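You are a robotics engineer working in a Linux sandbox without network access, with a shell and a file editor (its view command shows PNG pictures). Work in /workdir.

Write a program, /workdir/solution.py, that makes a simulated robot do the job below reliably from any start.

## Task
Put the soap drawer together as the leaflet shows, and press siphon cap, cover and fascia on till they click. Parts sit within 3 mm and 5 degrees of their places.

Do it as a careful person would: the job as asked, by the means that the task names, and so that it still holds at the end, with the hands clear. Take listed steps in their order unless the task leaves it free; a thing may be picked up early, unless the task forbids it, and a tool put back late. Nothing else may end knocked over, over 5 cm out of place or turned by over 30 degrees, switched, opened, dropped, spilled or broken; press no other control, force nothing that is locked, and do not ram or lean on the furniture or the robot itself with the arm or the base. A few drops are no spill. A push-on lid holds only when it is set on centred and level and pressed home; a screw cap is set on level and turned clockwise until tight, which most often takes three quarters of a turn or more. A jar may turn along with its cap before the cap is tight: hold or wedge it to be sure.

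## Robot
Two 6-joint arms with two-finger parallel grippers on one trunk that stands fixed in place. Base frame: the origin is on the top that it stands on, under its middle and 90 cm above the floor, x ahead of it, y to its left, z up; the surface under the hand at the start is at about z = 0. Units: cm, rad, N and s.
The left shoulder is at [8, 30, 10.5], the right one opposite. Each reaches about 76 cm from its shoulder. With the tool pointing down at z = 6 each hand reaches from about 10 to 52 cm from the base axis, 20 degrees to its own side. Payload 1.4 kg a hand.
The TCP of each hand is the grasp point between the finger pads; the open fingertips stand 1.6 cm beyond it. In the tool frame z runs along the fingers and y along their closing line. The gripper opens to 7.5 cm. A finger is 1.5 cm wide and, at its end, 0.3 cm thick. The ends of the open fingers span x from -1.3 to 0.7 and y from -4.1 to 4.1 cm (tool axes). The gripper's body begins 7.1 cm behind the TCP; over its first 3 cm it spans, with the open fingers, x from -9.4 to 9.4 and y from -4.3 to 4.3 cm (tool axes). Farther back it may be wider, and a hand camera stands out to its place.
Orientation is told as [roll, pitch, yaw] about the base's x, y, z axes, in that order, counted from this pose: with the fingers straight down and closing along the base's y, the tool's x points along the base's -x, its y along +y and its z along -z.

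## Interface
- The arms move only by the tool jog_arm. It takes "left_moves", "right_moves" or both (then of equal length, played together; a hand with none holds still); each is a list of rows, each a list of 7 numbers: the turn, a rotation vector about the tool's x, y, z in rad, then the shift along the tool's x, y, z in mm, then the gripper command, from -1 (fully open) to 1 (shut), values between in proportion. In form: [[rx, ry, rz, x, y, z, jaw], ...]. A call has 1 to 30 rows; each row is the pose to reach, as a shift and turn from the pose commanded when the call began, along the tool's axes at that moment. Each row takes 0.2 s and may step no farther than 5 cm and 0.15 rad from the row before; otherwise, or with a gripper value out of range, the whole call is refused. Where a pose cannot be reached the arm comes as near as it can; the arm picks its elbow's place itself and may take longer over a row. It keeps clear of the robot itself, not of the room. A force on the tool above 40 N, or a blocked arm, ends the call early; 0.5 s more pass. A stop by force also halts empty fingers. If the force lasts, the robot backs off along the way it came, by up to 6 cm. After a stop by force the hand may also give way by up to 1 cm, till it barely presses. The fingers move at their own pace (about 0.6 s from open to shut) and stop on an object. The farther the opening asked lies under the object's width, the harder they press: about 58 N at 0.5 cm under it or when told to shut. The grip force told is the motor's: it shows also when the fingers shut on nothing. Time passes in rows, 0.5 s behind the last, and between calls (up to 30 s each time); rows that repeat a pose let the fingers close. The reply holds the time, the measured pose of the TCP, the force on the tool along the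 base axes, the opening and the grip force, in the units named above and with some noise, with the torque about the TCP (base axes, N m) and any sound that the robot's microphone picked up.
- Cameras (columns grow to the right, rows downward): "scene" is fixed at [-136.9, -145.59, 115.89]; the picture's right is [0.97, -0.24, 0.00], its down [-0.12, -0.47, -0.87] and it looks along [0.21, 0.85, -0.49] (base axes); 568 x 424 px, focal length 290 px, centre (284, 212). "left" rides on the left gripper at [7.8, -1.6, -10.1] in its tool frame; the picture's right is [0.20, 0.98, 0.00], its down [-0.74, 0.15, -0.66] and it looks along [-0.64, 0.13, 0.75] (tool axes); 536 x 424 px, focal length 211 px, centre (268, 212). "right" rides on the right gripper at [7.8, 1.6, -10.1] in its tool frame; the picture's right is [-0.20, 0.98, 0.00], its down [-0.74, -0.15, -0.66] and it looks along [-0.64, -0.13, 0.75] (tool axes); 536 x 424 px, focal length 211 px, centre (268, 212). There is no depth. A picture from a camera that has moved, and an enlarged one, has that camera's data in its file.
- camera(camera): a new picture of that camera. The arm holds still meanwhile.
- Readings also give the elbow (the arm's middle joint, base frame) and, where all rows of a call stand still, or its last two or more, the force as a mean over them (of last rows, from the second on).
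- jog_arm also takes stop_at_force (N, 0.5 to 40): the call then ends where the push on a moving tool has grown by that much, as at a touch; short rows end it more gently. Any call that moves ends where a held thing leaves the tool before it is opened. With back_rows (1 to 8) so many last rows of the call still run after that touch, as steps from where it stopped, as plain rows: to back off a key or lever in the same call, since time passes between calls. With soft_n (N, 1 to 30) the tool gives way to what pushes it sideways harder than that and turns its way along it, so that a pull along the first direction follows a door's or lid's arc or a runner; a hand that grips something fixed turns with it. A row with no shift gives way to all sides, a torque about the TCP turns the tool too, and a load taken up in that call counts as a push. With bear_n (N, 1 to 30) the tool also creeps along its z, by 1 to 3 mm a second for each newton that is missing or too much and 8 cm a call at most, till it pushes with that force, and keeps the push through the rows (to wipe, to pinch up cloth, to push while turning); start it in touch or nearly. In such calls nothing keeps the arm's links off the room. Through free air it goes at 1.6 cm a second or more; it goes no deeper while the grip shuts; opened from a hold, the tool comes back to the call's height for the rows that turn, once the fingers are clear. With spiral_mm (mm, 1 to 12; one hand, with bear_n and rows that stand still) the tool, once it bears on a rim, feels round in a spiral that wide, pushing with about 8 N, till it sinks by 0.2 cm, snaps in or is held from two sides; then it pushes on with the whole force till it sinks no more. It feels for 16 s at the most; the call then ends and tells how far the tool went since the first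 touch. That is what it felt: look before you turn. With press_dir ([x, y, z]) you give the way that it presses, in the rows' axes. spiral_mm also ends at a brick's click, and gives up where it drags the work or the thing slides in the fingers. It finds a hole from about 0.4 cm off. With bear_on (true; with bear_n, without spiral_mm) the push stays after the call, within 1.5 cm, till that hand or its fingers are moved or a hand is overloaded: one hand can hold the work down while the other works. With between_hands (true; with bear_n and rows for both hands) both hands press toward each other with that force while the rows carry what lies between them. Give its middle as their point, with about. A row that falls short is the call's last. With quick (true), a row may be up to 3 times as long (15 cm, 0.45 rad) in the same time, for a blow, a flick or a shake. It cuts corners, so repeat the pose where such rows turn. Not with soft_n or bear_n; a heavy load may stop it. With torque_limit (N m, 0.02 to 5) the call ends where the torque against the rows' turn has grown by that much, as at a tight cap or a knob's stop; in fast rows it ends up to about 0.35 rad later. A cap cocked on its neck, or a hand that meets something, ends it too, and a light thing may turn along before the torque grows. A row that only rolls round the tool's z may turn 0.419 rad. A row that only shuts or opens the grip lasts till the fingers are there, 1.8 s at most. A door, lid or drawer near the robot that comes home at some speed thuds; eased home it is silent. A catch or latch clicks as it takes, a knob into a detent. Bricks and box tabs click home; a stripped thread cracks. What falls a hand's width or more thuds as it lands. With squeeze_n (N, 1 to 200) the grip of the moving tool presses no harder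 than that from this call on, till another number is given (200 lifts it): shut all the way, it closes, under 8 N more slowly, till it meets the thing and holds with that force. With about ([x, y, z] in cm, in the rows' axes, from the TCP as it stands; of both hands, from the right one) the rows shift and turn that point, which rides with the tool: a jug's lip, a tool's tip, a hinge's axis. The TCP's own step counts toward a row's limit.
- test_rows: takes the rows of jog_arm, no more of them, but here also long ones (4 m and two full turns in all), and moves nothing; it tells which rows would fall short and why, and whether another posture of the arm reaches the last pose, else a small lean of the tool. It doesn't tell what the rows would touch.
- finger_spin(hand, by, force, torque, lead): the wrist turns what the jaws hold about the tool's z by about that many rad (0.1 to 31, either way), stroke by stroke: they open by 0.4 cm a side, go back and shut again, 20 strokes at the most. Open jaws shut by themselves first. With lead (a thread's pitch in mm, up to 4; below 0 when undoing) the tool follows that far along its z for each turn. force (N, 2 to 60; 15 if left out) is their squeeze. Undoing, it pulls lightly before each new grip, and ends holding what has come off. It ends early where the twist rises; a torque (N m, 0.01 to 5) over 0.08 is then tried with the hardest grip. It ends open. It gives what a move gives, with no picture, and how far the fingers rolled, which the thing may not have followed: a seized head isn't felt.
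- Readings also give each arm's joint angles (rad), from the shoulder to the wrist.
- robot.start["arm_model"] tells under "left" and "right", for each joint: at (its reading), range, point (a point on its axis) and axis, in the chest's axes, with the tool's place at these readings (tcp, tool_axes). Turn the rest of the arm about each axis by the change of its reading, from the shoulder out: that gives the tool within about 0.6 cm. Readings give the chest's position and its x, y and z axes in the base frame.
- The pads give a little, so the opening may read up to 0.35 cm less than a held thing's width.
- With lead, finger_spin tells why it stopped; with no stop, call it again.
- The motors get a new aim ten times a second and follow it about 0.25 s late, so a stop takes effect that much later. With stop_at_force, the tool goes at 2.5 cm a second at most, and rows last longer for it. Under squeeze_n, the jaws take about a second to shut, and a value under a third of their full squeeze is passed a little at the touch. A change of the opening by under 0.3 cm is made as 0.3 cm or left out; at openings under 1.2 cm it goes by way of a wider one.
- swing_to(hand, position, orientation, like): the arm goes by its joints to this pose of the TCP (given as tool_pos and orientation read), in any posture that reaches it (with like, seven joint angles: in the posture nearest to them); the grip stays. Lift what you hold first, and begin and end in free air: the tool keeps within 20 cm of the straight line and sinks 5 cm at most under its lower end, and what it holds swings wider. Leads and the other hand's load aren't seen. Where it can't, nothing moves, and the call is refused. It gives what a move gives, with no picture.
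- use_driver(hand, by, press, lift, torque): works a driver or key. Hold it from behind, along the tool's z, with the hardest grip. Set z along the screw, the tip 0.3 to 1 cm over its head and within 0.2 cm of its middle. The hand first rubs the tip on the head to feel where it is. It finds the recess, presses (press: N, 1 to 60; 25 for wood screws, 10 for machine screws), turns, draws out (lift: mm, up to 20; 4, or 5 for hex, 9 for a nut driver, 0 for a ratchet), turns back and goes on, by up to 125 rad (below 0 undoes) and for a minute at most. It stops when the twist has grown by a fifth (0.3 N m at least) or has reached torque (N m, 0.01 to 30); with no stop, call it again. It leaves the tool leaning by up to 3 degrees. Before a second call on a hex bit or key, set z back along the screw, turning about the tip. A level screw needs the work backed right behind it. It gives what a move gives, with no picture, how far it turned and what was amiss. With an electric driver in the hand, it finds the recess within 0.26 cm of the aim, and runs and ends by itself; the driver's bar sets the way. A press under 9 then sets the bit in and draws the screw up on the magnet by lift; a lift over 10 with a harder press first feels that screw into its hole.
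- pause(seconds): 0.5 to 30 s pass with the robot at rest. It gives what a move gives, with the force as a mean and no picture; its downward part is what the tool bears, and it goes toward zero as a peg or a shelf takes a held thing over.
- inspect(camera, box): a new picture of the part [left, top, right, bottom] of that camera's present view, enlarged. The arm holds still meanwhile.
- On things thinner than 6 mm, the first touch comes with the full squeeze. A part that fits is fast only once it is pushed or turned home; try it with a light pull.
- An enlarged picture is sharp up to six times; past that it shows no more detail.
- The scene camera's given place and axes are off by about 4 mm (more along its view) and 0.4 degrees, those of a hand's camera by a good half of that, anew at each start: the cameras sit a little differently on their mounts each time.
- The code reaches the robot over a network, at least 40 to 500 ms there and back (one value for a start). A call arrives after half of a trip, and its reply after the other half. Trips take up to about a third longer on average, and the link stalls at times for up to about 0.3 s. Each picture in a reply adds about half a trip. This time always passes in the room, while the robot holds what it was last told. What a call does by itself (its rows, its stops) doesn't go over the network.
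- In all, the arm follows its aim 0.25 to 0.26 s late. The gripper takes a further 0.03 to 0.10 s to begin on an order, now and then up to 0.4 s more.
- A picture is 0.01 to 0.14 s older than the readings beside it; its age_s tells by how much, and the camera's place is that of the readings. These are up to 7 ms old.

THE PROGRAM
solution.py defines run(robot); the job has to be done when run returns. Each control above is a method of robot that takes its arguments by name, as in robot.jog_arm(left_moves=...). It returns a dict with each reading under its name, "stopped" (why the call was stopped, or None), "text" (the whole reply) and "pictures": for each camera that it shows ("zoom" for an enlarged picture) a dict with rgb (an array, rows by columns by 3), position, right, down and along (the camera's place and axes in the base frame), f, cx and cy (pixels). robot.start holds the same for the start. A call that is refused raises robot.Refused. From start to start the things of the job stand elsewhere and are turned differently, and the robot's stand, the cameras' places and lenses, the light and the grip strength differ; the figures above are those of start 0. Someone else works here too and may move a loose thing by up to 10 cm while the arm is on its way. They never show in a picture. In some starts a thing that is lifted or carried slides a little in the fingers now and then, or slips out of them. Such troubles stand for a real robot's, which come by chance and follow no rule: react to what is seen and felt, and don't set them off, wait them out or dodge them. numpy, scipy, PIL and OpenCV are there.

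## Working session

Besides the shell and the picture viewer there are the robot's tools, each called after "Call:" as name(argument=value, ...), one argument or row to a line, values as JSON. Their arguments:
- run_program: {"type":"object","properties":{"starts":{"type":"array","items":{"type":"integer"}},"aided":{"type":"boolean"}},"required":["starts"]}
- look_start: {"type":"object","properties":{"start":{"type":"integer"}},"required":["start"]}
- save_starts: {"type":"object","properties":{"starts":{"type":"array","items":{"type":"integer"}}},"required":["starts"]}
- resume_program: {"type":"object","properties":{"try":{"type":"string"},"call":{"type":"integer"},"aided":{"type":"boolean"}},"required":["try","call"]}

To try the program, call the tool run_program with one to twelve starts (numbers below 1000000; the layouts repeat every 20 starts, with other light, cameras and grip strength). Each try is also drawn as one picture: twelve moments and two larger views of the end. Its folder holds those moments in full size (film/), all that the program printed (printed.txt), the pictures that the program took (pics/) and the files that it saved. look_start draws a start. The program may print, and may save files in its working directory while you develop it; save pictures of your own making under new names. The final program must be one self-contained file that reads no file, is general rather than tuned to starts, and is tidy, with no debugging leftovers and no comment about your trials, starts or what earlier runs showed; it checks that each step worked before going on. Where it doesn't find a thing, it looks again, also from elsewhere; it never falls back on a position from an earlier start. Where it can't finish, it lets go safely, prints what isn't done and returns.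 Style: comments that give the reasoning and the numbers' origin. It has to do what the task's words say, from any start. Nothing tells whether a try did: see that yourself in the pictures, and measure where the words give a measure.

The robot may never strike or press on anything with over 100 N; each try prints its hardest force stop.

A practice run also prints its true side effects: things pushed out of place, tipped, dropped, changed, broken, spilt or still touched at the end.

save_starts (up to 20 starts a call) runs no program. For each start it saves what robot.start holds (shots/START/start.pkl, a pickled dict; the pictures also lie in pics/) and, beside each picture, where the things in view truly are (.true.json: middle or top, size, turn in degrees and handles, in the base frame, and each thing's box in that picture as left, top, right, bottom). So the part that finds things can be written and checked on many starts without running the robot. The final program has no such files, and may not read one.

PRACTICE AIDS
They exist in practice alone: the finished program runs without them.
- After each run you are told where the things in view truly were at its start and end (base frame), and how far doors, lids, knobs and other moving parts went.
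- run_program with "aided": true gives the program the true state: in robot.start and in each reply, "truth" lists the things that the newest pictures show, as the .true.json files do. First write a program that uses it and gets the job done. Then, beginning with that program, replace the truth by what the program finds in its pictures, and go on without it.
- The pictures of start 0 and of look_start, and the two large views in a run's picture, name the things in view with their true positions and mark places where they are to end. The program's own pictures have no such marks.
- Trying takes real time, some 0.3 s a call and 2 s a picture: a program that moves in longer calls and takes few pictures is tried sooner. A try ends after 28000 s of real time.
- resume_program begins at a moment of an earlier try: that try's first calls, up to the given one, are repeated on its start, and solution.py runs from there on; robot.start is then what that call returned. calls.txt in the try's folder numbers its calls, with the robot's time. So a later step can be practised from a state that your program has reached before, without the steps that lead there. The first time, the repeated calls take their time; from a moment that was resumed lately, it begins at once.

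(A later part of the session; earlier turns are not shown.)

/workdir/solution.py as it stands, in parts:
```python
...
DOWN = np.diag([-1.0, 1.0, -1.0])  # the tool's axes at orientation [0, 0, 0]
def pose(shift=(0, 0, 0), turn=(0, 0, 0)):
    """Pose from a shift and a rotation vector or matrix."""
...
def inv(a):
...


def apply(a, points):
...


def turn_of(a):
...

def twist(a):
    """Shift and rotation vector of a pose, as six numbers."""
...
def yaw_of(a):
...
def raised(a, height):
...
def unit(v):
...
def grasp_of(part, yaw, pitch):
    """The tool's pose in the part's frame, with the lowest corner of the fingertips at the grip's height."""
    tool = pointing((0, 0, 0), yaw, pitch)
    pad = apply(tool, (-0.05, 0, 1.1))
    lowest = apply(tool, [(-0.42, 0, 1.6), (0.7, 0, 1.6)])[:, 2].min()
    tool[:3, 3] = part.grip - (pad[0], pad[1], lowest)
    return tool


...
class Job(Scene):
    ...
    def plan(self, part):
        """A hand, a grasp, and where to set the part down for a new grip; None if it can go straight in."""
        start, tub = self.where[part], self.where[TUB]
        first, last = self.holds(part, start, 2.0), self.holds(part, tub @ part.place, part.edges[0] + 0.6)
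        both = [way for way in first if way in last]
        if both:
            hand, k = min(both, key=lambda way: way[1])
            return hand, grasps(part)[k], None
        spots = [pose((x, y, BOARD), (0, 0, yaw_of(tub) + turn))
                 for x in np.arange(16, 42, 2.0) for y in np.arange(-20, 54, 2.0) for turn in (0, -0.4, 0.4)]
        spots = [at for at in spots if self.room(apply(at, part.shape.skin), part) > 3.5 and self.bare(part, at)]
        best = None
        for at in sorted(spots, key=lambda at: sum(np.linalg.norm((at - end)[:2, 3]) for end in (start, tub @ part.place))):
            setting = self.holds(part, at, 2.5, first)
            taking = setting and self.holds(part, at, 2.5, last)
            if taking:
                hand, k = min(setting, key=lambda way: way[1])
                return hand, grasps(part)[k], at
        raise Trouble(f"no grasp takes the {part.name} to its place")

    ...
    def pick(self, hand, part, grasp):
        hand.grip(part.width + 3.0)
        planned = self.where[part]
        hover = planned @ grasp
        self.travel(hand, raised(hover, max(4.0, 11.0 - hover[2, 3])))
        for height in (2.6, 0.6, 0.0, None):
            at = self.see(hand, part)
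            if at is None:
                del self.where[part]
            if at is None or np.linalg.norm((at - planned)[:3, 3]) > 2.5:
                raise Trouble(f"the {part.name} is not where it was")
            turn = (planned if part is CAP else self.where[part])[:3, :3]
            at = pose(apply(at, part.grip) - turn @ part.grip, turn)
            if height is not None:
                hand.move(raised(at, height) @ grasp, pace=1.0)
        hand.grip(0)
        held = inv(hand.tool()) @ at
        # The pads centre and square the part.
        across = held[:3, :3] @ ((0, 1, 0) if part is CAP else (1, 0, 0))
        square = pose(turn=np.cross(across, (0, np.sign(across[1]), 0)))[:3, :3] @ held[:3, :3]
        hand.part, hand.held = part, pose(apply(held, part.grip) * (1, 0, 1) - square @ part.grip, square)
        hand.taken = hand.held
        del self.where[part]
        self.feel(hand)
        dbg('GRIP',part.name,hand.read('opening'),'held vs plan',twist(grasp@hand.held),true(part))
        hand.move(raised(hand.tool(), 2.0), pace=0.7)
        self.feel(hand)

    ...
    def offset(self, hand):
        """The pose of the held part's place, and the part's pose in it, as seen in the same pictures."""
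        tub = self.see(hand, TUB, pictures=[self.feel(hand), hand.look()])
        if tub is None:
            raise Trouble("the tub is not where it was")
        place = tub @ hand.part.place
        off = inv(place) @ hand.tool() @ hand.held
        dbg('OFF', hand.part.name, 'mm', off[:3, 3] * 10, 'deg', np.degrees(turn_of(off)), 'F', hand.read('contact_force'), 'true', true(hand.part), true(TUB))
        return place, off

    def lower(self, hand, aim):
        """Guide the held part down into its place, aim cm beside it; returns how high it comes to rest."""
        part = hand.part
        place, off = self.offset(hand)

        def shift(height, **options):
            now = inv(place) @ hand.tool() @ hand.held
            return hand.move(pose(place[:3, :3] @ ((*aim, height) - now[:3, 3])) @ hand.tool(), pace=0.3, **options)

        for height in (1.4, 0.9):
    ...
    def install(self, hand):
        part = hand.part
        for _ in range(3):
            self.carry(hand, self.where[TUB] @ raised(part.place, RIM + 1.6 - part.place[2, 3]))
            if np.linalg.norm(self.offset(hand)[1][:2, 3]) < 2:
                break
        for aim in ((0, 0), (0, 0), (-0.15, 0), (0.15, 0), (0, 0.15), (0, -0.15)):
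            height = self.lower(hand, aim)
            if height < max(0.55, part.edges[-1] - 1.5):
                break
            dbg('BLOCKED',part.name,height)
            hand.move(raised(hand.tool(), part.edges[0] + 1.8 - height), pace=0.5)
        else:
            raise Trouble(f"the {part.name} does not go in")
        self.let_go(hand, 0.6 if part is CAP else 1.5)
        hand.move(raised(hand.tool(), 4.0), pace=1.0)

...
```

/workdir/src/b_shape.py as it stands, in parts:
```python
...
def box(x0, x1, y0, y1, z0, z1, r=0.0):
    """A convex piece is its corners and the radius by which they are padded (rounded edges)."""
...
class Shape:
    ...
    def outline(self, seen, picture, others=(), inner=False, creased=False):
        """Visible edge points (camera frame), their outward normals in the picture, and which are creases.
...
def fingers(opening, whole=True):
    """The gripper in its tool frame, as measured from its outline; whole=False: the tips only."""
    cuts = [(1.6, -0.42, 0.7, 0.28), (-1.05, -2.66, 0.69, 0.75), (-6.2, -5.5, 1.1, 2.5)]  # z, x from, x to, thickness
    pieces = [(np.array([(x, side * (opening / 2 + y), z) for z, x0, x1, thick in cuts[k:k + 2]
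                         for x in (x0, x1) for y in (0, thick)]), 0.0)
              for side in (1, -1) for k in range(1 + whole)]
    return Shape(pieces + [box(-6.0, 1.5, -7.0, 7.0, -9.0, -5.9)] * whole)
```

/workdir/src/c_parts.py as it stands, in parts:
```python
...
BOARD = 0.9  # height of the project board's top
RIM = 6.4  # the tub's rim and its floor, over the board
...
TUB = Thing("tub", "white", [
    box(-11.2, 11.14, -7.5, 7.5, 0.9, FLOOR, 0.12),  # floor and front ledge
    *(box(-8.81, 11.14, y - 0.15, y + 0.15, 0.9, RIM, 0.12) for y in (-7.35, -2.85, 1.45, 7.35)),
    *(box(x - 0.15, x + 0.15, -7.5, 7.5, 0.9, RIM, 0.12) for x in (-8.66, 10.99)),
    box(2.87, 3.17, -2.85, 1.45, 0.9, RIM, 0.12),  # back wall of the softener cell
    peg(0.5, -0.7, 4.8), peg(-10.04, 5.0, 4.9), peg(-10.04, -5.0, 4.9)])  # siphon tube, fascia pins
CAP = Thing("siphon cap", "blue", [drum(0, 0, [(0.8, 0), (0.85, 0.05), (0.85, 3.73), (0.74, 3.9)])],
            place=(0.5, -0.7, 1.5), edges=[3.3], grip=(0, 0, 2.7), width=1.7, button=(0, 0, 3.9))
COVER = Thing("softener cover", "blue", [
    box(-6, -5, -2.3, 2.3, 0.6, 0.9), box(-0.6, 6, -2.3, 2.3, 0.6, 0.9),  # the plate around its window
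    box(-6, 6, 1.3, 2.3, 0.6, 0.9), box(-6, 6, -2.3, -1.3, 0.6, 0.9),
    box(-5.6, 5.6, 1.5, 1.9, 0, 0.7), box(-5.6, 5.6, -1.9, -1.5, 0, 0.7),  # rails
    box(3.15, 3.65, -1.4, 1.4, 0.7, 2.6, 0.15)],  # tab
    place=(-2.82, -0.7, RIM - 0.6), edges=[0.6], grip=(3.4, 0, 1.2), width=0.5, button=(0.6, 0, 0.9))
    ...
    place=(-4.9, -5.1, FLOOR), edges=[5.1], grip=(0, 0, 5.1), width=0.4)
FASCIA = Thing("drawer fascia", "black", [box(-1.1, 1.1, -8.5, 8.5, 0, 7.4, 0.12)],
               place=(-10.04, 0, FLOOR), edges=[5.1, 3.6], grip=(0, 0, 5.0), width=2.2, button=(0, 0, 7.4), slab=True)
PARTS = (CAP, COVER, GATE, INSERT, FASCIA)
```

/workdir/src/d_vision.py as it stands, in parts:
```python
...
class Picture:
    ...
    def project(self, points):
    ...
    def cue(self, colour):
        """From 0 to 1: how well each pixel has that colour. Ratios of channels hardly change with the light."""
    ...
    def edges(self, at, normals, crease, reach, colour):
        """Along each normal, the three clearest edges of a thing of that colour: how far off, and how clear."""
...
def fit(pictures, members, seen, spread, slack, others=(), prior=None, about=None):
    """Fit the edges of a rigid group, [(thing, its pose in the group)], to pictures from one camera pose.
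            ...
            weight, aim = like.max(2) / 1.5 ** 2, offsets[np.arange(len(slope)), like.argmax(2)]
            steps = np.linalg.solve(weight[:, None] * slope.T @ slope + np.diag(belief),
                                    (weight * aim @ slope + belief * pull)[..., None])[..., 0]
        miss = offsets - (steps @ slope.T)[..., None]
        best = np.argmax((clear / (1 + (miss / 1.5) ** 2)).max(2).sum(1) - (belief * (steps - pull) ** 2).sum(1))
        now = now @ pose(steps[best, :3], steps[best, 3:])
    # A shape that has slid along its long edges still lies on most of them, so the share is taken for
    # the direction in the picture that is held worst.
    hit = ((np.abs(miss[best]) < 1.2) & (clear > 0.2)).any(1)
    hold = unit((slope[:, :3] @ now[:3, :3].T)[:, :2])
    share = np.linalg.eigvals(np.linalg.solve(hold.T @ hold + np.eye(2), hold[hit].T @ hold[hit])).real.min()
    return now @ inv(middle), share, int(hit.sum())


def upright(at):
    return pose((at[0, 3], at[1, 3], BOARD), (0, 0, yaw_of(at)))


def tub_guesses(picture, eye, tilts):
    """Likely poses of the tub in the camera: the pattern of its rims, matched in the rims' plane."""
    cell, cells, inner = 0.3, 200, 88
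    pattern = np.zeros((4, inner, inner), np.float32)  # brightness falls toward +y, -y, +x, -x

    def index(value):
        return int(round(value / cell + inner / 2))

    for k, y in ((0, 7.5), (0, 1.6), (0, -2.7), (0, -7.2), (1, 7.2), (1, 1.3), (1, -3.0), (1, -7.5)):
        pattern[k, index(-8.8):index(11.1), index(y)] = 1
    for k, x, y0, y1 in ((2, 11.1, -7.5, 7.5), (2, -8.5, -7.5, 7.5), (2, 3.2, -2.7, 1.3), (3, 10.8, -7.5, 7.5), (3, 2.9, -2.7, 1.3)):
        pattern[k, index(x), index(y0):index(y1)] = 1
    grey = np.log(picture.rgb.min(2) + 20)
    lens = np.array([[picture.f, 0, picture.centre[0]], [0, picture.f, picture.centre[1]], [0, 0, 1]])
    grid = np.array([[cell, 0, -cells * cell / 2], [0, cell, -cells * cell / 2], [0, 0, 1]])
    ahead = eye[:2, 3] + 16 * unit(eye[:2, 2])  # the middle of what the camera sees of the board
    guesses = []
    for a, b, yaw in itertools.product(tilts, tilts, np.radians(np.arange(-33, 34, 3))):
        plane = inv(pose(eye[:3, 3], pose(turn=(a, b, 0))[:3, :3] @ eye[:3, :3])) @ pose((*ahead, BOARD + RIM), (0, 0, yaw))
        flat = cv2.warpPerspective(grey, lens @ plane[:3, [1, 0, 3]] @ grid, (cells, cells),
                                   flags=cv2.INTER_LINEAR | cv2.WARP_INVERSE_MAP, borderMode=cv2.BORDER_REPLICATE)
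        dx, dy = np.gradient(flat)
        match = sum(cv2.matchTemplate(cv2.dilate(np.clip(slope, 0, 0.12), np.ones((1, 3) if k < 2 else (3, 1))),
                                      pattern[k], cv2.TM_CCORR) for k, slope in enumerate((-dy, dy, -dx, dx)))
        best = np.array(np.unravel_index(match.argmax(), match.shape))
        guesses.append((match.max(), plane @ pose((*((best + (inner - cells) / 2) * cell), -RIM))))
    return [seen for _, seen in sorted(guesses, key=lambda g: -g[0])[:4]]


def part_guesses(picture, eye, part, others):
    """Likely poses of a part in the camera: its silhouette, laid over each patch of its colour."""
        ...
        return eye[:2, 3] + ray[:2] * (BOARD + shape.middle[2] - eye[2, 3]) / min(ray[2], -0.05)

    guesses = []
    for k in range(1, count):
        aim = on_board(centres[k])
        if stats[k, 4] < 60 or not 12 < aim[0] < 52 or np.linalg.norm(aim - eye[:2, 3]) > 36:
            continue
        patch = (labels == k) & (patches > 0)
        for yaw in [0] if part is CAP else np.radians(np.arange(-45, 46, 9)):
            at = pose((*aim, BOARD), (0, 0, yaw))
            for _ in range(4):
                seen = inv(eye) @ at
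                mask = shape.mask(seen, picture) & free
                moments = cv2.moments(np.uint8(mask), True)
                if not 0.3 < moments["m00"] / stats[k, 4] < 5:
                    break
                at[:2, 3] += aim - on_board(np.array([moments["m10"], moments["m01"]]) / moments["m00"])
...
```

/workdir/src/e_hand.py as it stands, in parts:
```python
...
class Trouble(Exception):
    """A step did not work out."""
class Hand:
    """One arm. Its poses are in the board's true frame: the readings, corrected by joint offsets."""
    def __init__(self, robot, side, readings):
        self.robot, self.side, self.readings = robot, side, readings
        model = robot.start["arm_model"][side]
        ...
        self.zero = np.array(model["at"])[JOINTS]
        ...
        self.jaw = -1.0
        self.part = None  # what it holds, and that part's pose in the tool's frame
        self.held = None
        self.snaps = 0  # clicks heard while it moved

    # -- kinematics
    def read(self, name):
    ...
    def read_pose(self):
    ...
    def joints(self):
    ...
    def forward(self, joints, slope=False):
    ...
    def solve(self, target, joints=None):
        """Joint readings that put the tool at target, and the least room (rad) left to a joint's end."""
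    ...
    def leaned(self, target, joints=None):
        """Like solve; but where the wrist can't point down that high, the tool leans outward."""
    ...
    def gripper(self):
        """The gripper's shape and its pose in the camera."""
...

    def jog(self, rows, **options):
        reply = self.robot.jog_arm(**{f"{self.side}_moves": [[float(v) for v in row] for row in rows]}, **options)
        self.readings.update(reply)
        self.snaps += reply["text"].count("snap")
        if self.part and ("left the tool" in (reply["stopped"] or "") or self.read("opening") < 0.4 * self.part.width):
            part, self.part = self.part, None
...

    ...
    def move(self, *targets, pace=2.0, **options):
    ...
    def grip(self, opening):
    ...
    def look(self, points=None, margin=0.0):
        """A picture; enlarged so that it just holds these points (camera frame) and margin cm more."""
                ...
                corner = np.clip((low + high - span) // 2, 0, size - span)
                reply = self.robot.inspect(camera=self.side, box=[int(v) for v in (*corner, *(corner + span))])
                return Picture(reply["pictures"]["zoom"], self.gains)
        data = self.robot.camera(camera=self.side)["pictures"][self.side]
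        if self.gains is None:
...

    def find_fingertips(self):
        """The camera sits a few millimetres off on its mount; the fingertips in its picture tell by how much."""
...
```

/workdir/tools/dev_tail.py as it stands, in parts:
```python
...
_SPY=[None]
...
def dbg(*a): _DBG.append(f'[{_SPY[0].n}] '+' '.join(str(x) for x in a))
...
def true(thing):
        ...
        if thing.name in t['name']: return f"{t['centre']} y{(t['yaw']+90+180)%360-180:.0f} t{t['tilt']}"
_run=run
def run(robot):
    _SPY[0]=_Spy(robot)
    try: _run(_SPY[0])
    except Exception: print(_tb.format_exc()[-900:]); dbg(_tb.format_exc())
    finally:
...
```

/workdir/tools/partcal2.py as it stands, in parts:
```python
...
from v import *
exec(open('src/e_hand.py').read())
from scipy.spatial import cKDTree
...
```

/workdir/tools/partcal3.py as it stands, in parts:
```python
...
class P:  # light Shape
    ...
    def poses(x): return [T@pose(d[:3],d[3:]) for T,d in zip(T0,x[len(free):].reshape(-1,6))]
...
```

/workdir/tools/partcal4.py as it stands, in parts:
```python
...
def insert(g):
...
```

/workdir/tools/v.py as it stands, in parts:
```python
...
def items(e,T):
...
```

View /workdir/view/a.png

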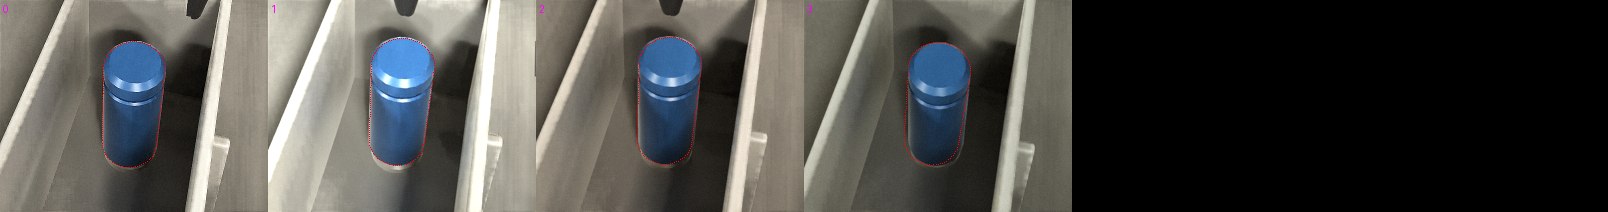

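```bash
cd /workdir && cp -r src /tmp/src_015 && python3 - <<'EOF'
import re
def sub(f,a,b):
    s=open(f).read(); assert s.count(a)==1,(f,a,s.count(a)); open(f,'w').write(s.replace(a,b))
sub('src/b_shape.py','(-6.2, -5.5, 1.1, 2.5)]','(-6.9, -5.9, 1.15, 2.7)]')
sub('src/b_shape.py','[box(-6.0, 1.5, -7.0, 7.0, -9.0, -5.9)]','[box(-6.0, 1.5, -7.0, 7.0, -9.0, -6.9)]')
sub('src/c_parts.py','[box(-1.1, 1.1, -8.5, 8.5, 0, 7.4, 0.12)]','[box(-1.1, 1.1, -8.5, 8.5, 0, 7.4, 0.3)]')
sub('src/d_vision.py','''    hit = ((np.abs(miss[best]) < 1.2) & (clear > 0.2)).any(1)
''','''    near = np.maximum(1.2, 0.035 * np.linalg.norm(slope[:, :3], axis=1, keepdims=True))  # the shapes are good to 0.35 mm
    hit = ((np.abs(miss[best]) < near) & (clear > 0.2)).any(1)
''')
sub('src/d_vision.py','np.arange(-33, 34, 3)','np.arange(-51, 52, 3)')
sub('src/d_vision.py','np.arange(-45, 46, 9)','np.arange(-81, 91, 9)')
sub('src/e_hand.py','''    def jog(self, rows, **options):
        reply = self.robot.jog_arm(**{f"{self.side}_moves": [[float(v) for v in row] for row in rows]}, **options)
        self.readings.update(reply)
        self.snaps += reply["text"].count("snap")
''','''    def call(self, control, **arguments):
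        try:
            reply = getattr(self.robot, control)(**arguments)
        except self.robot.Refused as refusal:
            raise Trouble(f"{control} was refused: {refusal}") from None
        self.snaps += "snap" in str(reply.get("heard"))
        return reply

    def jog(self, rows, **options):
        reply = self.call("jog_arm", **{f"{self.side}_moves": [[float(v) for v in row] for row in rows]}, **options)
        self.readings.update(reply)
''')
sub('src/e_hand.py','self.robot.inspect(camera=self.side, box','self.call("inspect", camera=self.side, box')
sub('src/e_hand.py','self.robot.camera(camera=self.side)','self.call("camera", camera=self.side)')
sub('src/e_hand.py','''        self.part = None  # what it holds, and that part's pose in the tool's frame
        self.held = None
        self.snaps = 0  # clicks heard while it moved
''','''        self.part = None  # what it holds
        self.taken = self.held = None  # that part's pose in the tool's frame: as gripped, and as last seen
        self.snaps = 0  # clicks heard
''')
EOF
cat > src/f_job.py <<'EOF'
# ---------------------------------------------------------------------------------- the scene

# How well a pose is known before a picture is fitted: deviations along and about the thing's axes.
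RESTING = [2.0, 2.0, 0.15, 0.015, 0.015, 0.3]  # a part on the board; calibration leaves about a degree
LEVEL = [2.0, 2.0, 0.4, 0.025, 0.025, 0.3]  # the tub's outline tells more than the calibration does
UNSURE = [3.0, 3.0, 2.0, 0.08, 0.08, 0.3]  # the same before calibration
TRAVEL = 14.0  # at this height the fingertips pass 3 cm over the finished drawer
CELL = 0.3  # of the map of bare board
GROUND = np.stack(np.mgrid[0:60:CELL, -50:70:CELL, BOARD:BOARD + 1], axis=-1)[:, :, 0]


def pointing(point, yaw=0.0, pitch=0.0):
    """Tool pose: fingers down, turned by yaw; a pitch below 0 points them away from the camera."""
    return pose(point, Rotation.from_euler("yz", (pitch, yaw)).as_matrix() @ DOWN)


def apart(a, b):
    """The level distance between two poses."""
    return np.linalg.norm((a - b)[:2, 3])


class Scene:
    """What is known of where things are, and the looking that it takes."""

    def __init__(self, robot):
        readings = dict(robot.start)
        self.hands = [Hand(robot, side, readings) for side in ("left", "right")]
        self.where = {}  # last seen poses of the tub and the loose parts
        self.home = {}  # poses, in the tub, of the parts that are in place
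        self.bare = np.zeros(GROUND.shape[:2], bool)

    def things(self, *skip):
        inside = {part: self.where[TUB] @ at for part, at in self.home.items()} if TUB in self.where else {}
        return {thing: at for thing, at in {**self.where, **inside}.items() if thing not in skip}

    def room(self, points, *skip):
        """The least gap between these points and the known things."""
        return min((thing.shape.gap(apply(inv(at), points)) for thing, at in self.things(*skip).items()), default=np.inf)

    # -- finding a thing from where a hand stands

    def hiding(self, hand, *skip):
        """(shape, pose in the hand's camera) of all that may hide something."""
        others = [hand.gripper()] + [(thing.shape, inv(hand.eye()) @ at) for thing, at in self.things(*skip).items()]
        if hand.part and hand.part not in skip:
            others.append((hand.part.shape, inv(hand.mount) @ hand.held))
        return others

    def match(self, hand, thing, pictures, seen, spread, slack, **options):
        """Fit a thing to a hand's pictures; the tub counts with the parts that are in it."""
        members = thing.alone + (list(self.home.items()) if thing is TUB else [])
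        return fit(pictures, members, seen, spread, slack, self.hiding(hand, *dict(members)), **options)

    def track(self, hand, thing, spread, pictures=None):
        """The thing's pose, if it is about where it was; else None."""
        eye = hand.eye()
        guess = inv(eye) @ self.where[thing]
        pictures = pictures or [hand.look(apply(guess, thing.shape.corners), 1.2)]
        best = (guess, 0, 0)
        for slack in (0.7, 2.0):  # the two hands' frames differ by about a centimetre
            best = max(best, self.match(hand, thing, pictures, guess, spread, slack), key=merit)
            if best[1] > 0.7:
                break
        if best[1] < (0.25 if thing.slab else 0.4) or best[2] < 40:
            return None
        self.where[thing] = upright(eye @ best[0])
        return eye @ best[0]

    def search(self, hand, thing, spread, picture=None):
        """The thing's pose, if it is anywhere in view; else None."""
        picture, eye = picture or hand.look(), hand.eye()
        if thing is TUB:
            guesses = tub_guesses(picture, eye, np.radians([-6, -3, 0, 3, 6]) if spread is UNSURE else [0])
        else:
            guesses = part_guesses(picture, eye, thing, self.hiding(hand, thing))
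        fits = [self.match(hand, thing, [picture], seen, spread, 1.0) for seen in guesses]
        for seen, share, count in sorted(fits, key=merit, reverse=True)[:2]:
            if share > 0.4:
                picture = hand.look(apply(seen, thing.shape.corners), 0.8)
                seen, share, count = self.match(hand, thing, [picture], seen, spread, 0.5)
                whole = len(thing.shape.outline(seen, picture, inner=thing is TUB)[0])
                if share > 0.5 and count > max(60, 0.3 * whole):
                    self.where[thing] = upright(eye @ seen)
                    return eye @ seen
        return None

    def see(self, hand, thing, spread=None, pictures=None):
        spread = spread or (LEVEL if thing is TUB else RESTING)
        at = self.track(hand, thing, spread, pictures) if thing in self.where else None
        return self.search(hand, thing, spread) if at is None else at

    # -- getting about with an empty hand

    def travel(self, hand, target):
        """Up, across and down; the other hand gets out of the way first."""
        self.make_way(hand)
        self.cross(hand, target)

    def cross(self, hand, target):
        here = hand.tool()
        top = max(TRAVEL, min(here[2, 3], target[2, 3]))
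        way = [raised(at, top - at[2, 3]) for at in (here, target) if at[2, 3] < top - 0.5 and apart(here, target) > 1]
        if hand.move(*way, target, pace=3.0)["stopped"]:
            raise Trouble(f"the {hand.side} hand met something on its way")

    def make_way(self, hand=None):
        """All hands but this one wait before their shoulders, 26 cm or more to the side of the tub."""
        for other in self.hands:
            shoulder, tub = other.points[0, 1], self.where.get(TUB, np.eye(4))[1, 3]
            rest = pointing((26, max(shoulder, tub + 26 * np.sign(shoulder), key=abs), 15.5))
            if other is not hand and np.linalg.norm((other.tool() - rest)[:3, 3]) > 3:
                self.cross(other, rest)

    # -- looking around

    def lookouts(self, hand):
        """Poses from which a hand overlooks its side of the board."""
        inward = -np.sign(hand.points[0, 1])
        for azimuth, yaw in ((0.7, 0.2), (0.0, 0.0), (0.7, 0.9), (-0.6, -0.3), (1.0, 0.5), (0.2, 1.2), (0.2, -1.0)):
            point = hand.points[0, :2] + 21 * np.array([np.cos(azimuth), inward * np.sin(azimuth)])
            yield pointing((*point, 16.5), inward * yaw)

    def tub_views(self, hand):
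        """Poses from which a hand sees the tub, in postures that differ as much as the arm allows."""
        inward = -np.sign(hand.points[0, 1])
        for near, far in (((33, 0.0, 14), (42, 1.0, 16)), ((30, 1.5, 15), (44, 0.5, 14)),
                          ((24, 1.2, 14), (39, 1.5, 14)), ((36, 0.8, 13), (31, 1.05, 16))):
            towards = self.where[TUB][:2, 3] - hand.points[0, :2]
            reach, yaw, height = far if np.linalg.norm(towards) > 40 else near
            towards = unit(towards - 5 * np.array([np.cos(yaw), inward * np.sin(yaw)]))
            # The leaflet stands right behind the tub, so the hand goes no farther than the tub's middle.
            reach = min(reach, (self.where[TUB][0, 3] + 2 - hand.points[0, 0]) / towards[0])
            yield pointing((*(hand.points[0, :2] + reach * towards), height), inward * yaw)

    def calibrate(self, hand):
        """Find the tub, and look at it from several postures."""
        tips = hand.find_fingertips()
        for lookout in itertools.chain(self.tub_views(hand) if TUB in self.where else (), self.lookouts(hand)):
            self.travel(hand, lookout)
            tips = tips or hand.find_fingertips()
            tub = self.search(hand, TUB, UNSURE)
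            if tub is not None:
                break
        else:
            raise Trouble("the tub is nowhere to be seen")
        groups = [[]]
        for turn in range(10):
            if tub is not None:
                view = (hand.joints(), hand.read_pose(), inv(hand.eye()) @ tub)
                groups[-1].append(view)
                if hand.calibrate(groups) > 8 and len(groups[-1]) > 1:  # the tub has been moved meanwhile
                    groups.append([groups[-1].pop()])
                    hand.calibrate(groups)
                self.where[TUB] = upright(hand.eye() @ view[2])
            if sum(len(views) - 1 for views in groups) >= 4:
                break
            self.travel(hand, list(self.tub_views(hand))[turn % 4])
            tub = self.see(hand, TUB, UNSURE)

    def overviews(self):
        """Go from lookout to lookout; at each, note the bare board and yield the hand and its picture."""
        for lookouts in zip(*map(self.lookouts, self.hands)):
            for hand, lookout in zip(self.hands, lookouts):
                self.travel(hand, lookout)
                picture, points = hand.look(), apply(inv(hand.eye()), GROUND)
                green = cv2.remap(picture.cue("green"), np.float32(picture.project(points)), None, cv2.INTER_LINEAR) > 0.3
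                # Views agree to about a centimetre, so 1.5 cm around anything else does not count as bare.
                self.bare |= cv2.erode(np.uint8(green & (np.linalg.norm(points, axis=2) < 45)),
                                       cv2.getStructuringElement(cv2.MORPH_ELLIPSE, (11, 11))) > 0
                yield hand, picture

    def survey(self, things):
        """Look around until these things are found."""
        for hand, picture in self.overviews():
            for thing in things:
                if thing not in self.where:
                    self.search(hand, thing, LEVEL if thing is TUB else RESTING, picture)
            if all(thing in self.where for thing in things):
                return

    def spots(self, part):
        """Poses on bare board, well clear of the other things, where the part can be set down."""
        bare = self.bare.copy()
        if part in self.where:  # what the part hides now will be bare then
            own = apply(inv(self.where[part]), GROUND)[..., :2]
            bare |= ((own > part.shape.low[:2] - 3) & (own < part.shape.high[:2] + 3)).all(2)
        foot = np.mgrid[part.shape.low[0]:part.shape.high[0]:CELL, part.shape.low[1]:part.shape.high[1]:CELL, 0:1].reshape(3, -1).T
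        tub = self.where[TUB]
        for x, y, turn in itertools.product(np.arange(14, tub[0, 3] + 4, 2), np.arange(-24, 54, 2), (0, -0.4, 0.4, -0.8, 0.8)):
            at = pose((x, y, BOARD), (0, 0, turn))
            cells = ((apply(at, foot) - GROUND[0, 0]) / CELL).round().astype(int)
            if bare[cells[:, 0], cells[:, 1]].all():
                gap = self.room(apply(at, part.shape.skin), part)
                if gap > 3:
                    yield at, gap

EOF
cat > src/g_job.py <<'EOF'
# ---------------------------------------------------------------------------------- the job

TIP = (0.14, 0, 1.6)  # the middle of the shut fingertips' end, in the tool's frame


def grasp_of(part, yaw, pitch):
    """The tool's pose in the part's frame, with the lowest corner of the fingertips at the grip's height."""
    tool = pointing((0, 0, 0), yaw, pitch)
    pad = apply(tool, (-0.05, 0, 1.1))
    lowest = apply(tool, [(-0.42, 0, 1.6), (0.7, 0, 1.6)])[:, 2].min()
    tool[:3, 3] = part.grip - (pad[0], pad[1], lowest)
    return tool


@functools.lru_cache
def grasps(part):
    """The ways to hold a part, the best first. The cap is held aslant, so that the fingers fit its cell."""
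    if part is CAP:
        return [grasp_of(part, 0.0, pitch) for pitch in (-0.2, -0.35, -0.5)]
    return [grasp_of(part, yaw, pitch) for pitch in (0.0, -0.15, 0.15, -0.3, 0.3, -0.45, 0.45) for yaw in (-np.pi / 2, np.pi / 2)]


def reaches(hand, at, grasp, lift, spare=0.07):
    """Whether the hand gets to a part at that pose, and lift cm over it, with its joints spare rad from their ends."""
    return all(hand.solve(raised(at, up) @ grasp)[1] > spare for up in (lift, 0))


class Job(Scene):
    def __init__(self, robot):
        super().__init__(robot)
        self.clicked = set()

    # -- planning

    def takes(self, hand, part, at, grasp):
        """Whether the hand can take the part up or set it down there."""
        # A hand that leans far is kept to the middle of the board: tall things stand around it.
        if grasp[2, 2] > -0.97 and apart(at, self.where[TUB]) > 25:
            return False
        return (reaches(hand, at, grasp, 2.5)
                and self.room(apply(at @ grasp, fingers(round(part.width + 3.0, 1)).skin), part) > 0.3)

    def fitting(self, part):
        """The (hand, grasp) pairs that can put the part in, the best first."""
        place = self.where[TUB] @ part.place
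        return [(hand, grasp) for grasp in grasps(part) for hand in self.hands if reaches(hand, place, grasp, part.edges[0] + 0.6)]

    def stopover(self, part, start, first, last):
        """A bare spot where one of the first (hand, grasp) pairs can set the part down and one of the last take it."""
        place = self.where[TUB] @ part.place
        spots = sorted(self.spots(part), key=lambda spot: apart(spot[0], start) + apart(spot[0], place) - 2 * min(spot[1], 7))
        for taker in last:
            for at, _ in spots:
                if self.takes(taker[0], part, at, taker[1]):
                    for hand, grasp in first:
                        if self.takes(hand, part, at, grasp):
                            return hand, grasp, at
        return None

    def plan(self, part):
        """A hand, a grasp, and where to set the part down for a new grip (None: it can go straight in)."""
        last = self.fitting(part)
        start = self.where[part]
        if part is CAP:  # it is round, so it counts as turned whichever way suits the hands
            starts = [pose(start[:3, 3], (0, 0, turn)) for turn in (0, -0.5, 0.5, -1, 1, -1.5, 1.5, -2, 2)]
            start = self.where[part] = next((at for at in starts if any(self.takes(h, part, at, g) for h, g in last)), starts[0])
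        for hand, grasp in last:
            if self.takes(hand, part, start, grasp):
                return hand, grasp, None
        first = [(hand, grasp) for grasp in grasps(part) for hand in self.hands if self.takes(hand, part, start, grasp)]
        if first and last:
            for _ in itertools.chain([None], self.overviews()):
                found = self.stopover(part, start, first[:3], last[:3])
                if found:
                    return found
        raise Trouble(f"no grasp takes the {part.name} to its place")

    # -- handling

    def pick(self, hand, part, grasp):
        hand.grip(part.width + 3.0)
        planned = self.where[part]
        hover = planned @ grasp
        self.travel(hand, raised(hover, max(4.0, 11.0 - hover[2, 3])))
        for height in (2.6, 0.6, 0.0, None):
            at = self.see(hand, part)
            if at is None:
                del self.where[part]
            if at is None or apart(at, planned) > 2.5 or part is not CAP and abs(yaw_of(inv(planned) @ at)) > 0.15:
                raise Trouble(f"the {part.name} is not where it was")
            turn = (planned if part is CAP else self.where[part])[:3, :3]
            at = pose(apply(at, part.grip) - turn @ part.grip, turn)
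            if height is not None:
                hand.move(raised(at, height) @ grasp, pace=1.0)
        hand.grip(0)
        if not max(part.width - 0.45, 0.15) < hand.read("opening") < part.width + 0.3:  # the pads give up to 0.35 cm
            hand.grip(part.width + 3.0)
            raise Trouble(f"the fingers missed the {part.name}")
        held = inv(hand.tool()) @ at
        # The pads centre and square the part.
        across = held[:3, :3] @ ((0, 1, 0) if part is CAP else (1, 0, 0))
        square = pose(turn=np.cross(across, (0, np.sign(across[1]), 0)))[:3, :3] @ held[:3, :3]
        hand.part, hand.held = part, pose(apply(held, part.grip) * (1, 0, 1) - square @ part.grip, square)
        hand.taken = hand.held
        del self.where[part]
        hand.move(raised(hand.tool(), 2.4), pace=0.7)
        self.feel(hand)

    def feel(self, hand):
        """See where the part is in the hand now. Returns the enlarged picture that tells it."""
        part, guess = hand.part, inv(hand.mount) @ hand.taken
        picture = hand.look(apply(guess, part.shape.corners), 1.0)
        # One camera tells distance poorly, so the grip counts as unchanged unless the picture speaks against it.
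        steady = [0.06] * 3 + [0.015, 0.015, 0.001 if part is CAP else 0.015]
        best = self.match(hand, part, [picture], guess, steady, 0.3, about=part.grip)
        if best[1] < 0.75:
            # It may have slid between the pads, sideways or down, by nearly the depth of the grip.
            along, depth = np.array((1, 0, 0) if part is CAP else (0, 1, 0)), part.shape.high[2] - part.grip[2]
            slid = [0.3, 0.06, 0.3, 0.015, 0.05, 0.001] if part is CAP else [0.08, 0.4, 0.4, 0.05, 0.015, 0.015]
            starts = [guess @ pose(depth * (side * along - (0, 0, down)))
                      for side in (0, -0.3, 0.3, -0.6, 0.6) for down in (0, 0.3, 0.6, 0.9)]
            other = max((self.match(hand, part, [picture], seen, slid, 0.6, about=part.grip) for seen in starts), key=merit)
            if other[1] > 0.45 and other[2] > (1.4 if best[1] > 0.15 else 1.15) * best[2]:
                best, hand.taken = other, hand.mount @ other[0]
        hand.held = hand.mount @ best[0]
        return picture

    def carry(self, hand, goal):
        """Take the held part to goal (its own pose): over everything on the way, but no higher, lest it fall."""
        here, grasp = hand.tool() @ hand.held, inv(hand.held)
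        load = np.r_[fingers(round(hand.part.width, 1)).skin, apply(hand.held, hand.part.shape.skin)]
        turn = turn_of(goal @ inv(here))
        count = int(max(apart(goal, here) / 1.5, np.linalg.norm(turn) / 0.15, 2))
        way = [pose(here[:3, 3] + share * (goal - here)[:3, 3], pose(turn=share * turn)[:3, :3] @ here[:3, :3])
               for share in np.linspace(0, 1, count + 1)]
        heights = []
        for at in way:
            at[2, 3] = max(min(here[2, 3], goal[2, 3]), BOARD + 2.4)  # the parts' holders are 1.2 cm high
            while at[2, 3] < 13 and self.room(apply(hand.forward(hand.leaned(at @ grasp) + hand.offsets), load)) < 1.3:
                at[2, 3] += 0.5
            heights.append(at[2, 3])
        for k, at in enumerate(way):
            at[2, 3] = max(heights[max(k - 2, 0):k + 3])
        if hand.move(*(at @ grasp for at in (*way, goal)), pace=1.6)["stopped"]:
            raise Trouble(f"the {hand.part.name} met something on its way")

    def let_go(self, hand, gap):
        """Open by gap cm, the first bit slowly so that a thin part can settle, and draw the fingers off."""
        part, hand.part = hand.part, None
        at = hand.tool() @ hand.held
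        for opening in (0.4, gap):
            hand.grip(part.width + opening)
        hand.move(raised(hand.tool(), 4.0), pace=1.0)
        return at

    def set_down(self, hand, spot):
        part = hand.part
        self.carry(hand, raised(spot, 2.4))
        self.feel(hand)
        hand.move(raised(spot, 1.2) @ inv(hand.held), pace=0.5)
        hand.move(raised(spot, -2.5) @ inv(hand.held), pace=0.25, stop_at_force=5)
        self.where[part] = upright(self.let_go(hand, 2.0))

    # -- putting in

    def offset(self, hand):
        """The pose of the held part's place, and the part's pose in it, as seen in the same pictures."""
        tub = self.see(hand, TUB, pictures=[self.feel(hand), hand.look()])
        if tub is None:  # it has been moved, perhaps to where the hand hides it
            hand.move(raised(hand.tool(), max(BOARD + RIM + 3 - (hand.tool() @ hand.held)[2, 3], 0)), pace=0.5)
            here, back = hand.tool() @ hand.held, -unit(hand.eye()[:3, 2] * (1, 1, 0))
            for turn in (0, 1.3, -1.3):
                self.carry(hand, pose(8 * apply(pose(turn=(0, 0, turn)), back)) @ here)
                tub = self.search(hand, TUB, LEVEL)
                if tub is not None:
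                    break
            else:
                raise Trouble("the tub is not where it was")
        place = tub @ hand.part.place
        return place, inv(place) @ hand.tool() @ hand.held

    def approach(self, hand):
        """Bring the held part over its place; returns the place's pose."""
        part, near = hand.part, False
        place = self.where[TUB] @ part.place
        for _ in range(5):
            if not reaches(hand, place, inv(hand.held), part.edges[0] + 0.5, spare=0.02):
                raise Trouble(f"the {part.name} needs a new grip to reach its place")
            if near:
                return place
            self.carry(hand, raised(place, RIM + 1.6 - part.place[2, 3]))
            place, off = self.offset(hand)
            near = np.linalg.norm(off[:2, 3]) < 2.5 and abs(yaw_of(off)) < 0.15
        raise Trouble(f"the {part.name} does not get to its place")

    def lower(self, hand, place, aim):
        """Guide the held part down into its place, aim cm beside it; returns how high it comes to rest."""
        part = hand.part

        def square(height):
            return hand.move(place @ pose((*aim, height)) @ inv(hand.held), pace=0.5)

        def shift(height, **options):
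            now = inv(place) @ hand.tool() @ hand.held
            return hand.move(pose(place[:3, :3] @ ((*aim, height) - now[:3, 3])) @ hand.tool(), pace=0.3, **options)

        for height in (1.4, 0.9):
            square(part.edges[0] + height)
            place, off = self.offset(hand)
            if np.linalg.norm(off[:2, 3]) > 3:
                return off[2, 3]
        for edge in part.edges:
            for _ in range(5):
                (square if np.linalg.norm(turn_of(off)) > 0.025 else shift)(edge + 0.4)
                place, off = self.offset(hand)
                if np.linalg.norm(off[:2, 3] - aim) < 0.08:
                    break
            # The joints stick and slip by a millimetre or two in a long move, so the edge is passed in short ones.
            for depth in (-0.1, 0.15, 0.4):
                shift(edge - depth)
            place, off = self.offset(hand)
            if off[2, 3] > edge - 0.1:
                break
        for _ in range(8):
            before = off[2, 3]
            stopped = shift(before - 1.8, stop_at_force=8)["stopped"]
            place, off = self.offset(hand)
            if before - off[2, 3] < 0.2 or stopped and off[2, 3] < 0.45:
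                break
        return off[2, 3]

    def install(self, hand):
        """Put the held part in. One that rests on an edge is lifted and tried again a little to the side."""
        part, snaps = hand.part, hand.snaps
        for aim in ((0, 0), (0, 0), (-0.15, 0), (0.15, 0), (0, 0.15), (0, -0.15)):
            height = self.lower(hand, self.approach(hand), aim)
            if height < max(0.55, part.edges[-1] - 1.5) or part.button and hand.snaps > snaps:
                break
            hand.move(raised(hand.tool(), max(part.edges[0] + 1.8 - height, 0)), pace=0.5)
        else:
            raise Trouble(f"the {part.name} does not go in")
        self.let_go(hand, 0.6 if part is CAP else 1.5)
        if hand.snaps > snaps:
            self.clicked.add(part)
        if not self.seated(hand, part):
            raise Trouble(f"the {part.name} is not seen in its place")

    def seated(self, hand, part):
        """Whether the hand sees the part in its place; if so, it counts as part of the tub from now on."""
        tub = self.see(hand, TUB)
        if tub is None:
            return False
        guess = inv(hand.eye()) @ tub @ part.place
        picture = hand.look(apply(guess, part.shape.corners), 1.0)
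        seen, share, _ = max((self.match(hand, part, [picture], raised_guess, [0.15, 0.15, 0.3, 0.03, 0.03, 0.03], 0.6)
                              for raised_guess in (guess, guess @ pose((0, 0, 0.7)))), key=merit)
        off = inv(guess) @ seen
        if share < 0.2 or np.linalg.norm(off[:2, 3]) > 0.6 or off[2, 3] > (1.5 if part.button else 0.6):
            return False
        self.home[part] = part.place @ pose((*off[:2, 3], 0), (0, 0, yaw_of(off)))
        return True

    def press(self, part):
        """Press the part with the shut fingertips till it clicks. In the grip it would bind."""
        def over(tub, turn, height):
            return pose(apply(tub @ part.place, part.button) + (0, 0, height) - turn @ TIP, turn)

        tub = self.where[TUB]
        ways = [(hand, over(tub, (tub @ grasp)[:3, :3], 3.0)) for hand, grasp in self.fitting(part)]
        if not ways:
            raise Trouble(f"no hand gets to press the {part.name}")
        hand, target = min(ways, key=lambda way: np.linalg.norm(way[0].tool() - way[1]) + 5 * np.linalg.norm((way[0].tool() - way[1])[:3, :3]))
        hand.grip(0)
        self.travel(hand, target)
        for height in (2.0, 1.2):
            tub = self.see(hand, TUB)
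            if tub is None or apart(over(tub, target[:3, :3], 0), target) > 2.5:
                raise Trouble("the tub is not where it was")
            hand.move(over(tub, hand.tool()[:3, :3], height), pace=0.6)
        snaps = hand.snaps
        # The arm gives about 1 cm for 7 N, so a press aims far down; a light touch first tells that the part is there.
        if hand.move(raised(hand.tool(), -2.6), pace=0.25, stop_at_force=4)["stopped"]:
            for force in (18, 26, 33):
                if hand.snaps == snaps:
                    hand.move(raised(hand.tool(), -7.0), pace=0.35, stop_at_force=force)
        hand.move(raised(hand.tool(), 5.0), pace=1.0)
        if hand.snaps == snaps:
            raise Trouble(f"the {part.name} did not click")
        self.clicked.add(part)

    # -- the whole

    def done(self, part):
        return part in self.home and (part in self.clicked or not part.button)

    def step(self, part):
        """The next thing that the part needs, going by what is known now."""
        if TUB not in self.where or part not in self.things():
            self.find(part)
        elif part in self.home:
            self.press(part)
        else:
            hand, grasp, spot = self.plan(part)
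            self.pick(hand, part, grasp)
            if spot is None:
                self.install(hand)
            else:
                self.set_down(hand, spot)

    def find(self, part):
        """Look for a part that is lost: first where it belongs, then all around."""
        if TUB not in self.where:
            self.survey([TUB])
        for hand, grasp in self.fitting(part)[:1]:
            self.travel(hand, raised(self.where[TUB] @ part.place @ grasp, 4.0))
            if self.seated(hand, part):
                return
        self.survey([part])
        if part not in self.where:
            raise Trouble(f"the {part.name} is nowhere to be seen")

    def free_hands(self):
        """Set down whatever a hand still holds, on the nearest bare spot."""
        for hand in self.hands:
            if hand.part:
                part, here, grasp = hand.part, hand.tool() @ hand.held, inv(hand.held)
                spots = sorted(self.spots(part), key=lambda spot: apart(spot[0], here) - 2 * min(spot[1], 7))
                spot = next((at for at, _ in spots if self.takes(hand, part, at, grasp)), None)
                if spot is None:
                    raise Trouble(f"there is no room to set the {part.name} down")
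                self.set_down(hand, spot)

    def assemble(self, part):
        for _ in range(12):
            try:
                self.free_hands()
                self.step(part)
            except Trouble as trouble:
                print(f"Mishap: {trouble}.")
            if self.done(part):
                return
        raise Trouble(f"the {part.name} can't be fitted")


def run(robot):
    job = Job(robot)
    try:
        for hand in job.hands:  # straight back first: the hands start close beside other things
            hand.move(pointing((min(hand.tool()[0, 3], 26), hand.tool()[1, 3], 15)))
        for hand in job.hands:
            job.calibrate(hand)
        job.survey(PARTS)
        for part in PARTS:
            job.assemble(part)
    except Trouble as trouble:
        print(f"Stopped: {trouble}.")
    for last in (job.free_hands, job.make_way):
        try:
            last()
        except Trouble as trouble:
            print(f"Mishap: {trouble}.")
    left = [part.name for part in PARTS if not job.done(part)]
    print("Not done: " + ", ".join(left) + "." if left else "The drawer is together; cap, cover and fascia have clicked.")
EOF
python3 - <<'EOF'
def sub(f,a,b):
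    s=open(f).read(); assert s.count(a)==1,(f,a,s.count(a)); open(f,'w').write(s.replace(a,b))
sub('/workdir/src/d_vision.py','''def upright(at):''','''def merit(found):
    """Of a fit's result: the more, the better."""
    return found[1] * found[2]


def upright(at):''')
s=open('/workdir/tools/dev_tail.py').read()
s=s.replace('_run=run\n','''def _wrap(name,after):
    f=getattr(Job,name)
    def g(s,*a,**k):
        pre=[h.taken for h in s.hands]
        out=f(s,*a,**k); after(s,out,pre,*a); return out
    setattr(Job,name,g)
_ST=dict(slid=0,lower=0,stage=0)
def _a(s,out,pre,hand):
    slid=hand.taken is not pre[s.hands.index(hand)]; _ST['slid']+=slid
    if slid: dbg('SLID',hand.part.name,twist(inv(pre[s.hands.index(hand)]@pose(hand.part.grip))@hand.taken@pose(hand.part.grip)),'true',true(hand.part),'est',apply(hand.tool()@hand.held,hand.part.shape.middle))
_wrap('feel',_a)
_wrap('offset',lambda s,o,pre,hand: dbg('OFF',hand.part.name,'mm',o[1][:3,3]*10,'deg',np.degrees(turn_of(o[1])),'F',hand.read('contact_force'),'true',true(hand.part),true(TUB)))
_wrap('plan',lambda s,o,pre,part: dbg('PLAN',part.name,o[0].side,twist(o[1]),None if o[2] is None else twist(o[2]),'from',twist(s.where[part])))
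_wrap('pick',lambda s,o,pre,hand,part,grasp: dbg('GRIP',part.name,hand.read('opening'),'held vs plan',twist(grasp@hand.held),true(part)))
_wrap('lower',lambda s,o,pre,hand,*a: (dbg('LOWERED',hand.part.name,round(o,2)),_ST.__setitem__('lower',_ST['lower']+1)))
_wrap('set_down',lambda s,o,pre,*a: _ST.__setitem__('stage',_ST['stage']+1))
_wrap('seated',lambda s,o,pre,hand,part: dbg('SEAT',part.name,o,twist(inv(part.place)@s.home[part]) if o else '',true(part),true(TUB)))
_wrap('calibrate',lambda s,o,pre,h: dbg('CAL',h.side,np.degrees(h.offsets),twist(s.where[TUB])))
_print=print
def print(*a): dbg('PRINT',*a); _print(f'[{_SPY[0].n}]',*a)
_run=run
''')
s=s.replace("    try: _run(_SPY[0])\n","    try: _run(_SPY[0]); _print(_ST)\n")
open('/workdir/tools/dev_tail.py','w').write(s)
EOF
cat > build.sh <<'EOF'
#!/bin/bash
# usage: build.sh [experiment.py] ; final: build.sh final
cd /workdir
if [ "$1" = final ]; then cat src/[a-z]_*.py > solution.py
else cat src/[a-z]_*.py $1 tools/dev_tail.py > solution.py; fi
python3 -m py_compile solution.py
EOF
./build.sh && python3 -m pyflakes solution.py 2>&1 | head; cat > /tmp/a.py <<'EOF'
import sys,time; sys.path.insert(0,'/workdir/tools')
from v import *
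start,L,pics=load('015_start3')
class R: pass
R.start=start
job=Job(R); job.bare[50:140,80:370]=True
job.where={TUB:pose((27.3,17.3,BOARD)),FASCIA:pose((30,48,BOARD)),COVER:pose((28,-21,BOARD)),CAP:pose((34,33,BOARD))}
for p in (CAP,COVER,FASCIA):
    t=time.time(); h,g,s=job.plan(p); print(p.name,h.side,twist(g),None if s is None else twist(s),time.time()-t)
EOF
python3 /tmp/a.py
```

```text
python3.13: No module named pyflakes
siphon cap left [-0.268  0.     4.407  0.     2.942  0.   ] None 0.04674673080444336
softener cover right [ 3.4   -0.05   2.8    2.221 -2.221 -0.   ] [26.   0.   0.9  0.   0.   0. ] 0.7315526008605957
drawer fascia left [-0.    -0.05   6.6    2.221 -2.221 -0.   ] [30.  48.   0.9  0.   0.   0.8] 0.5174829959869385
```

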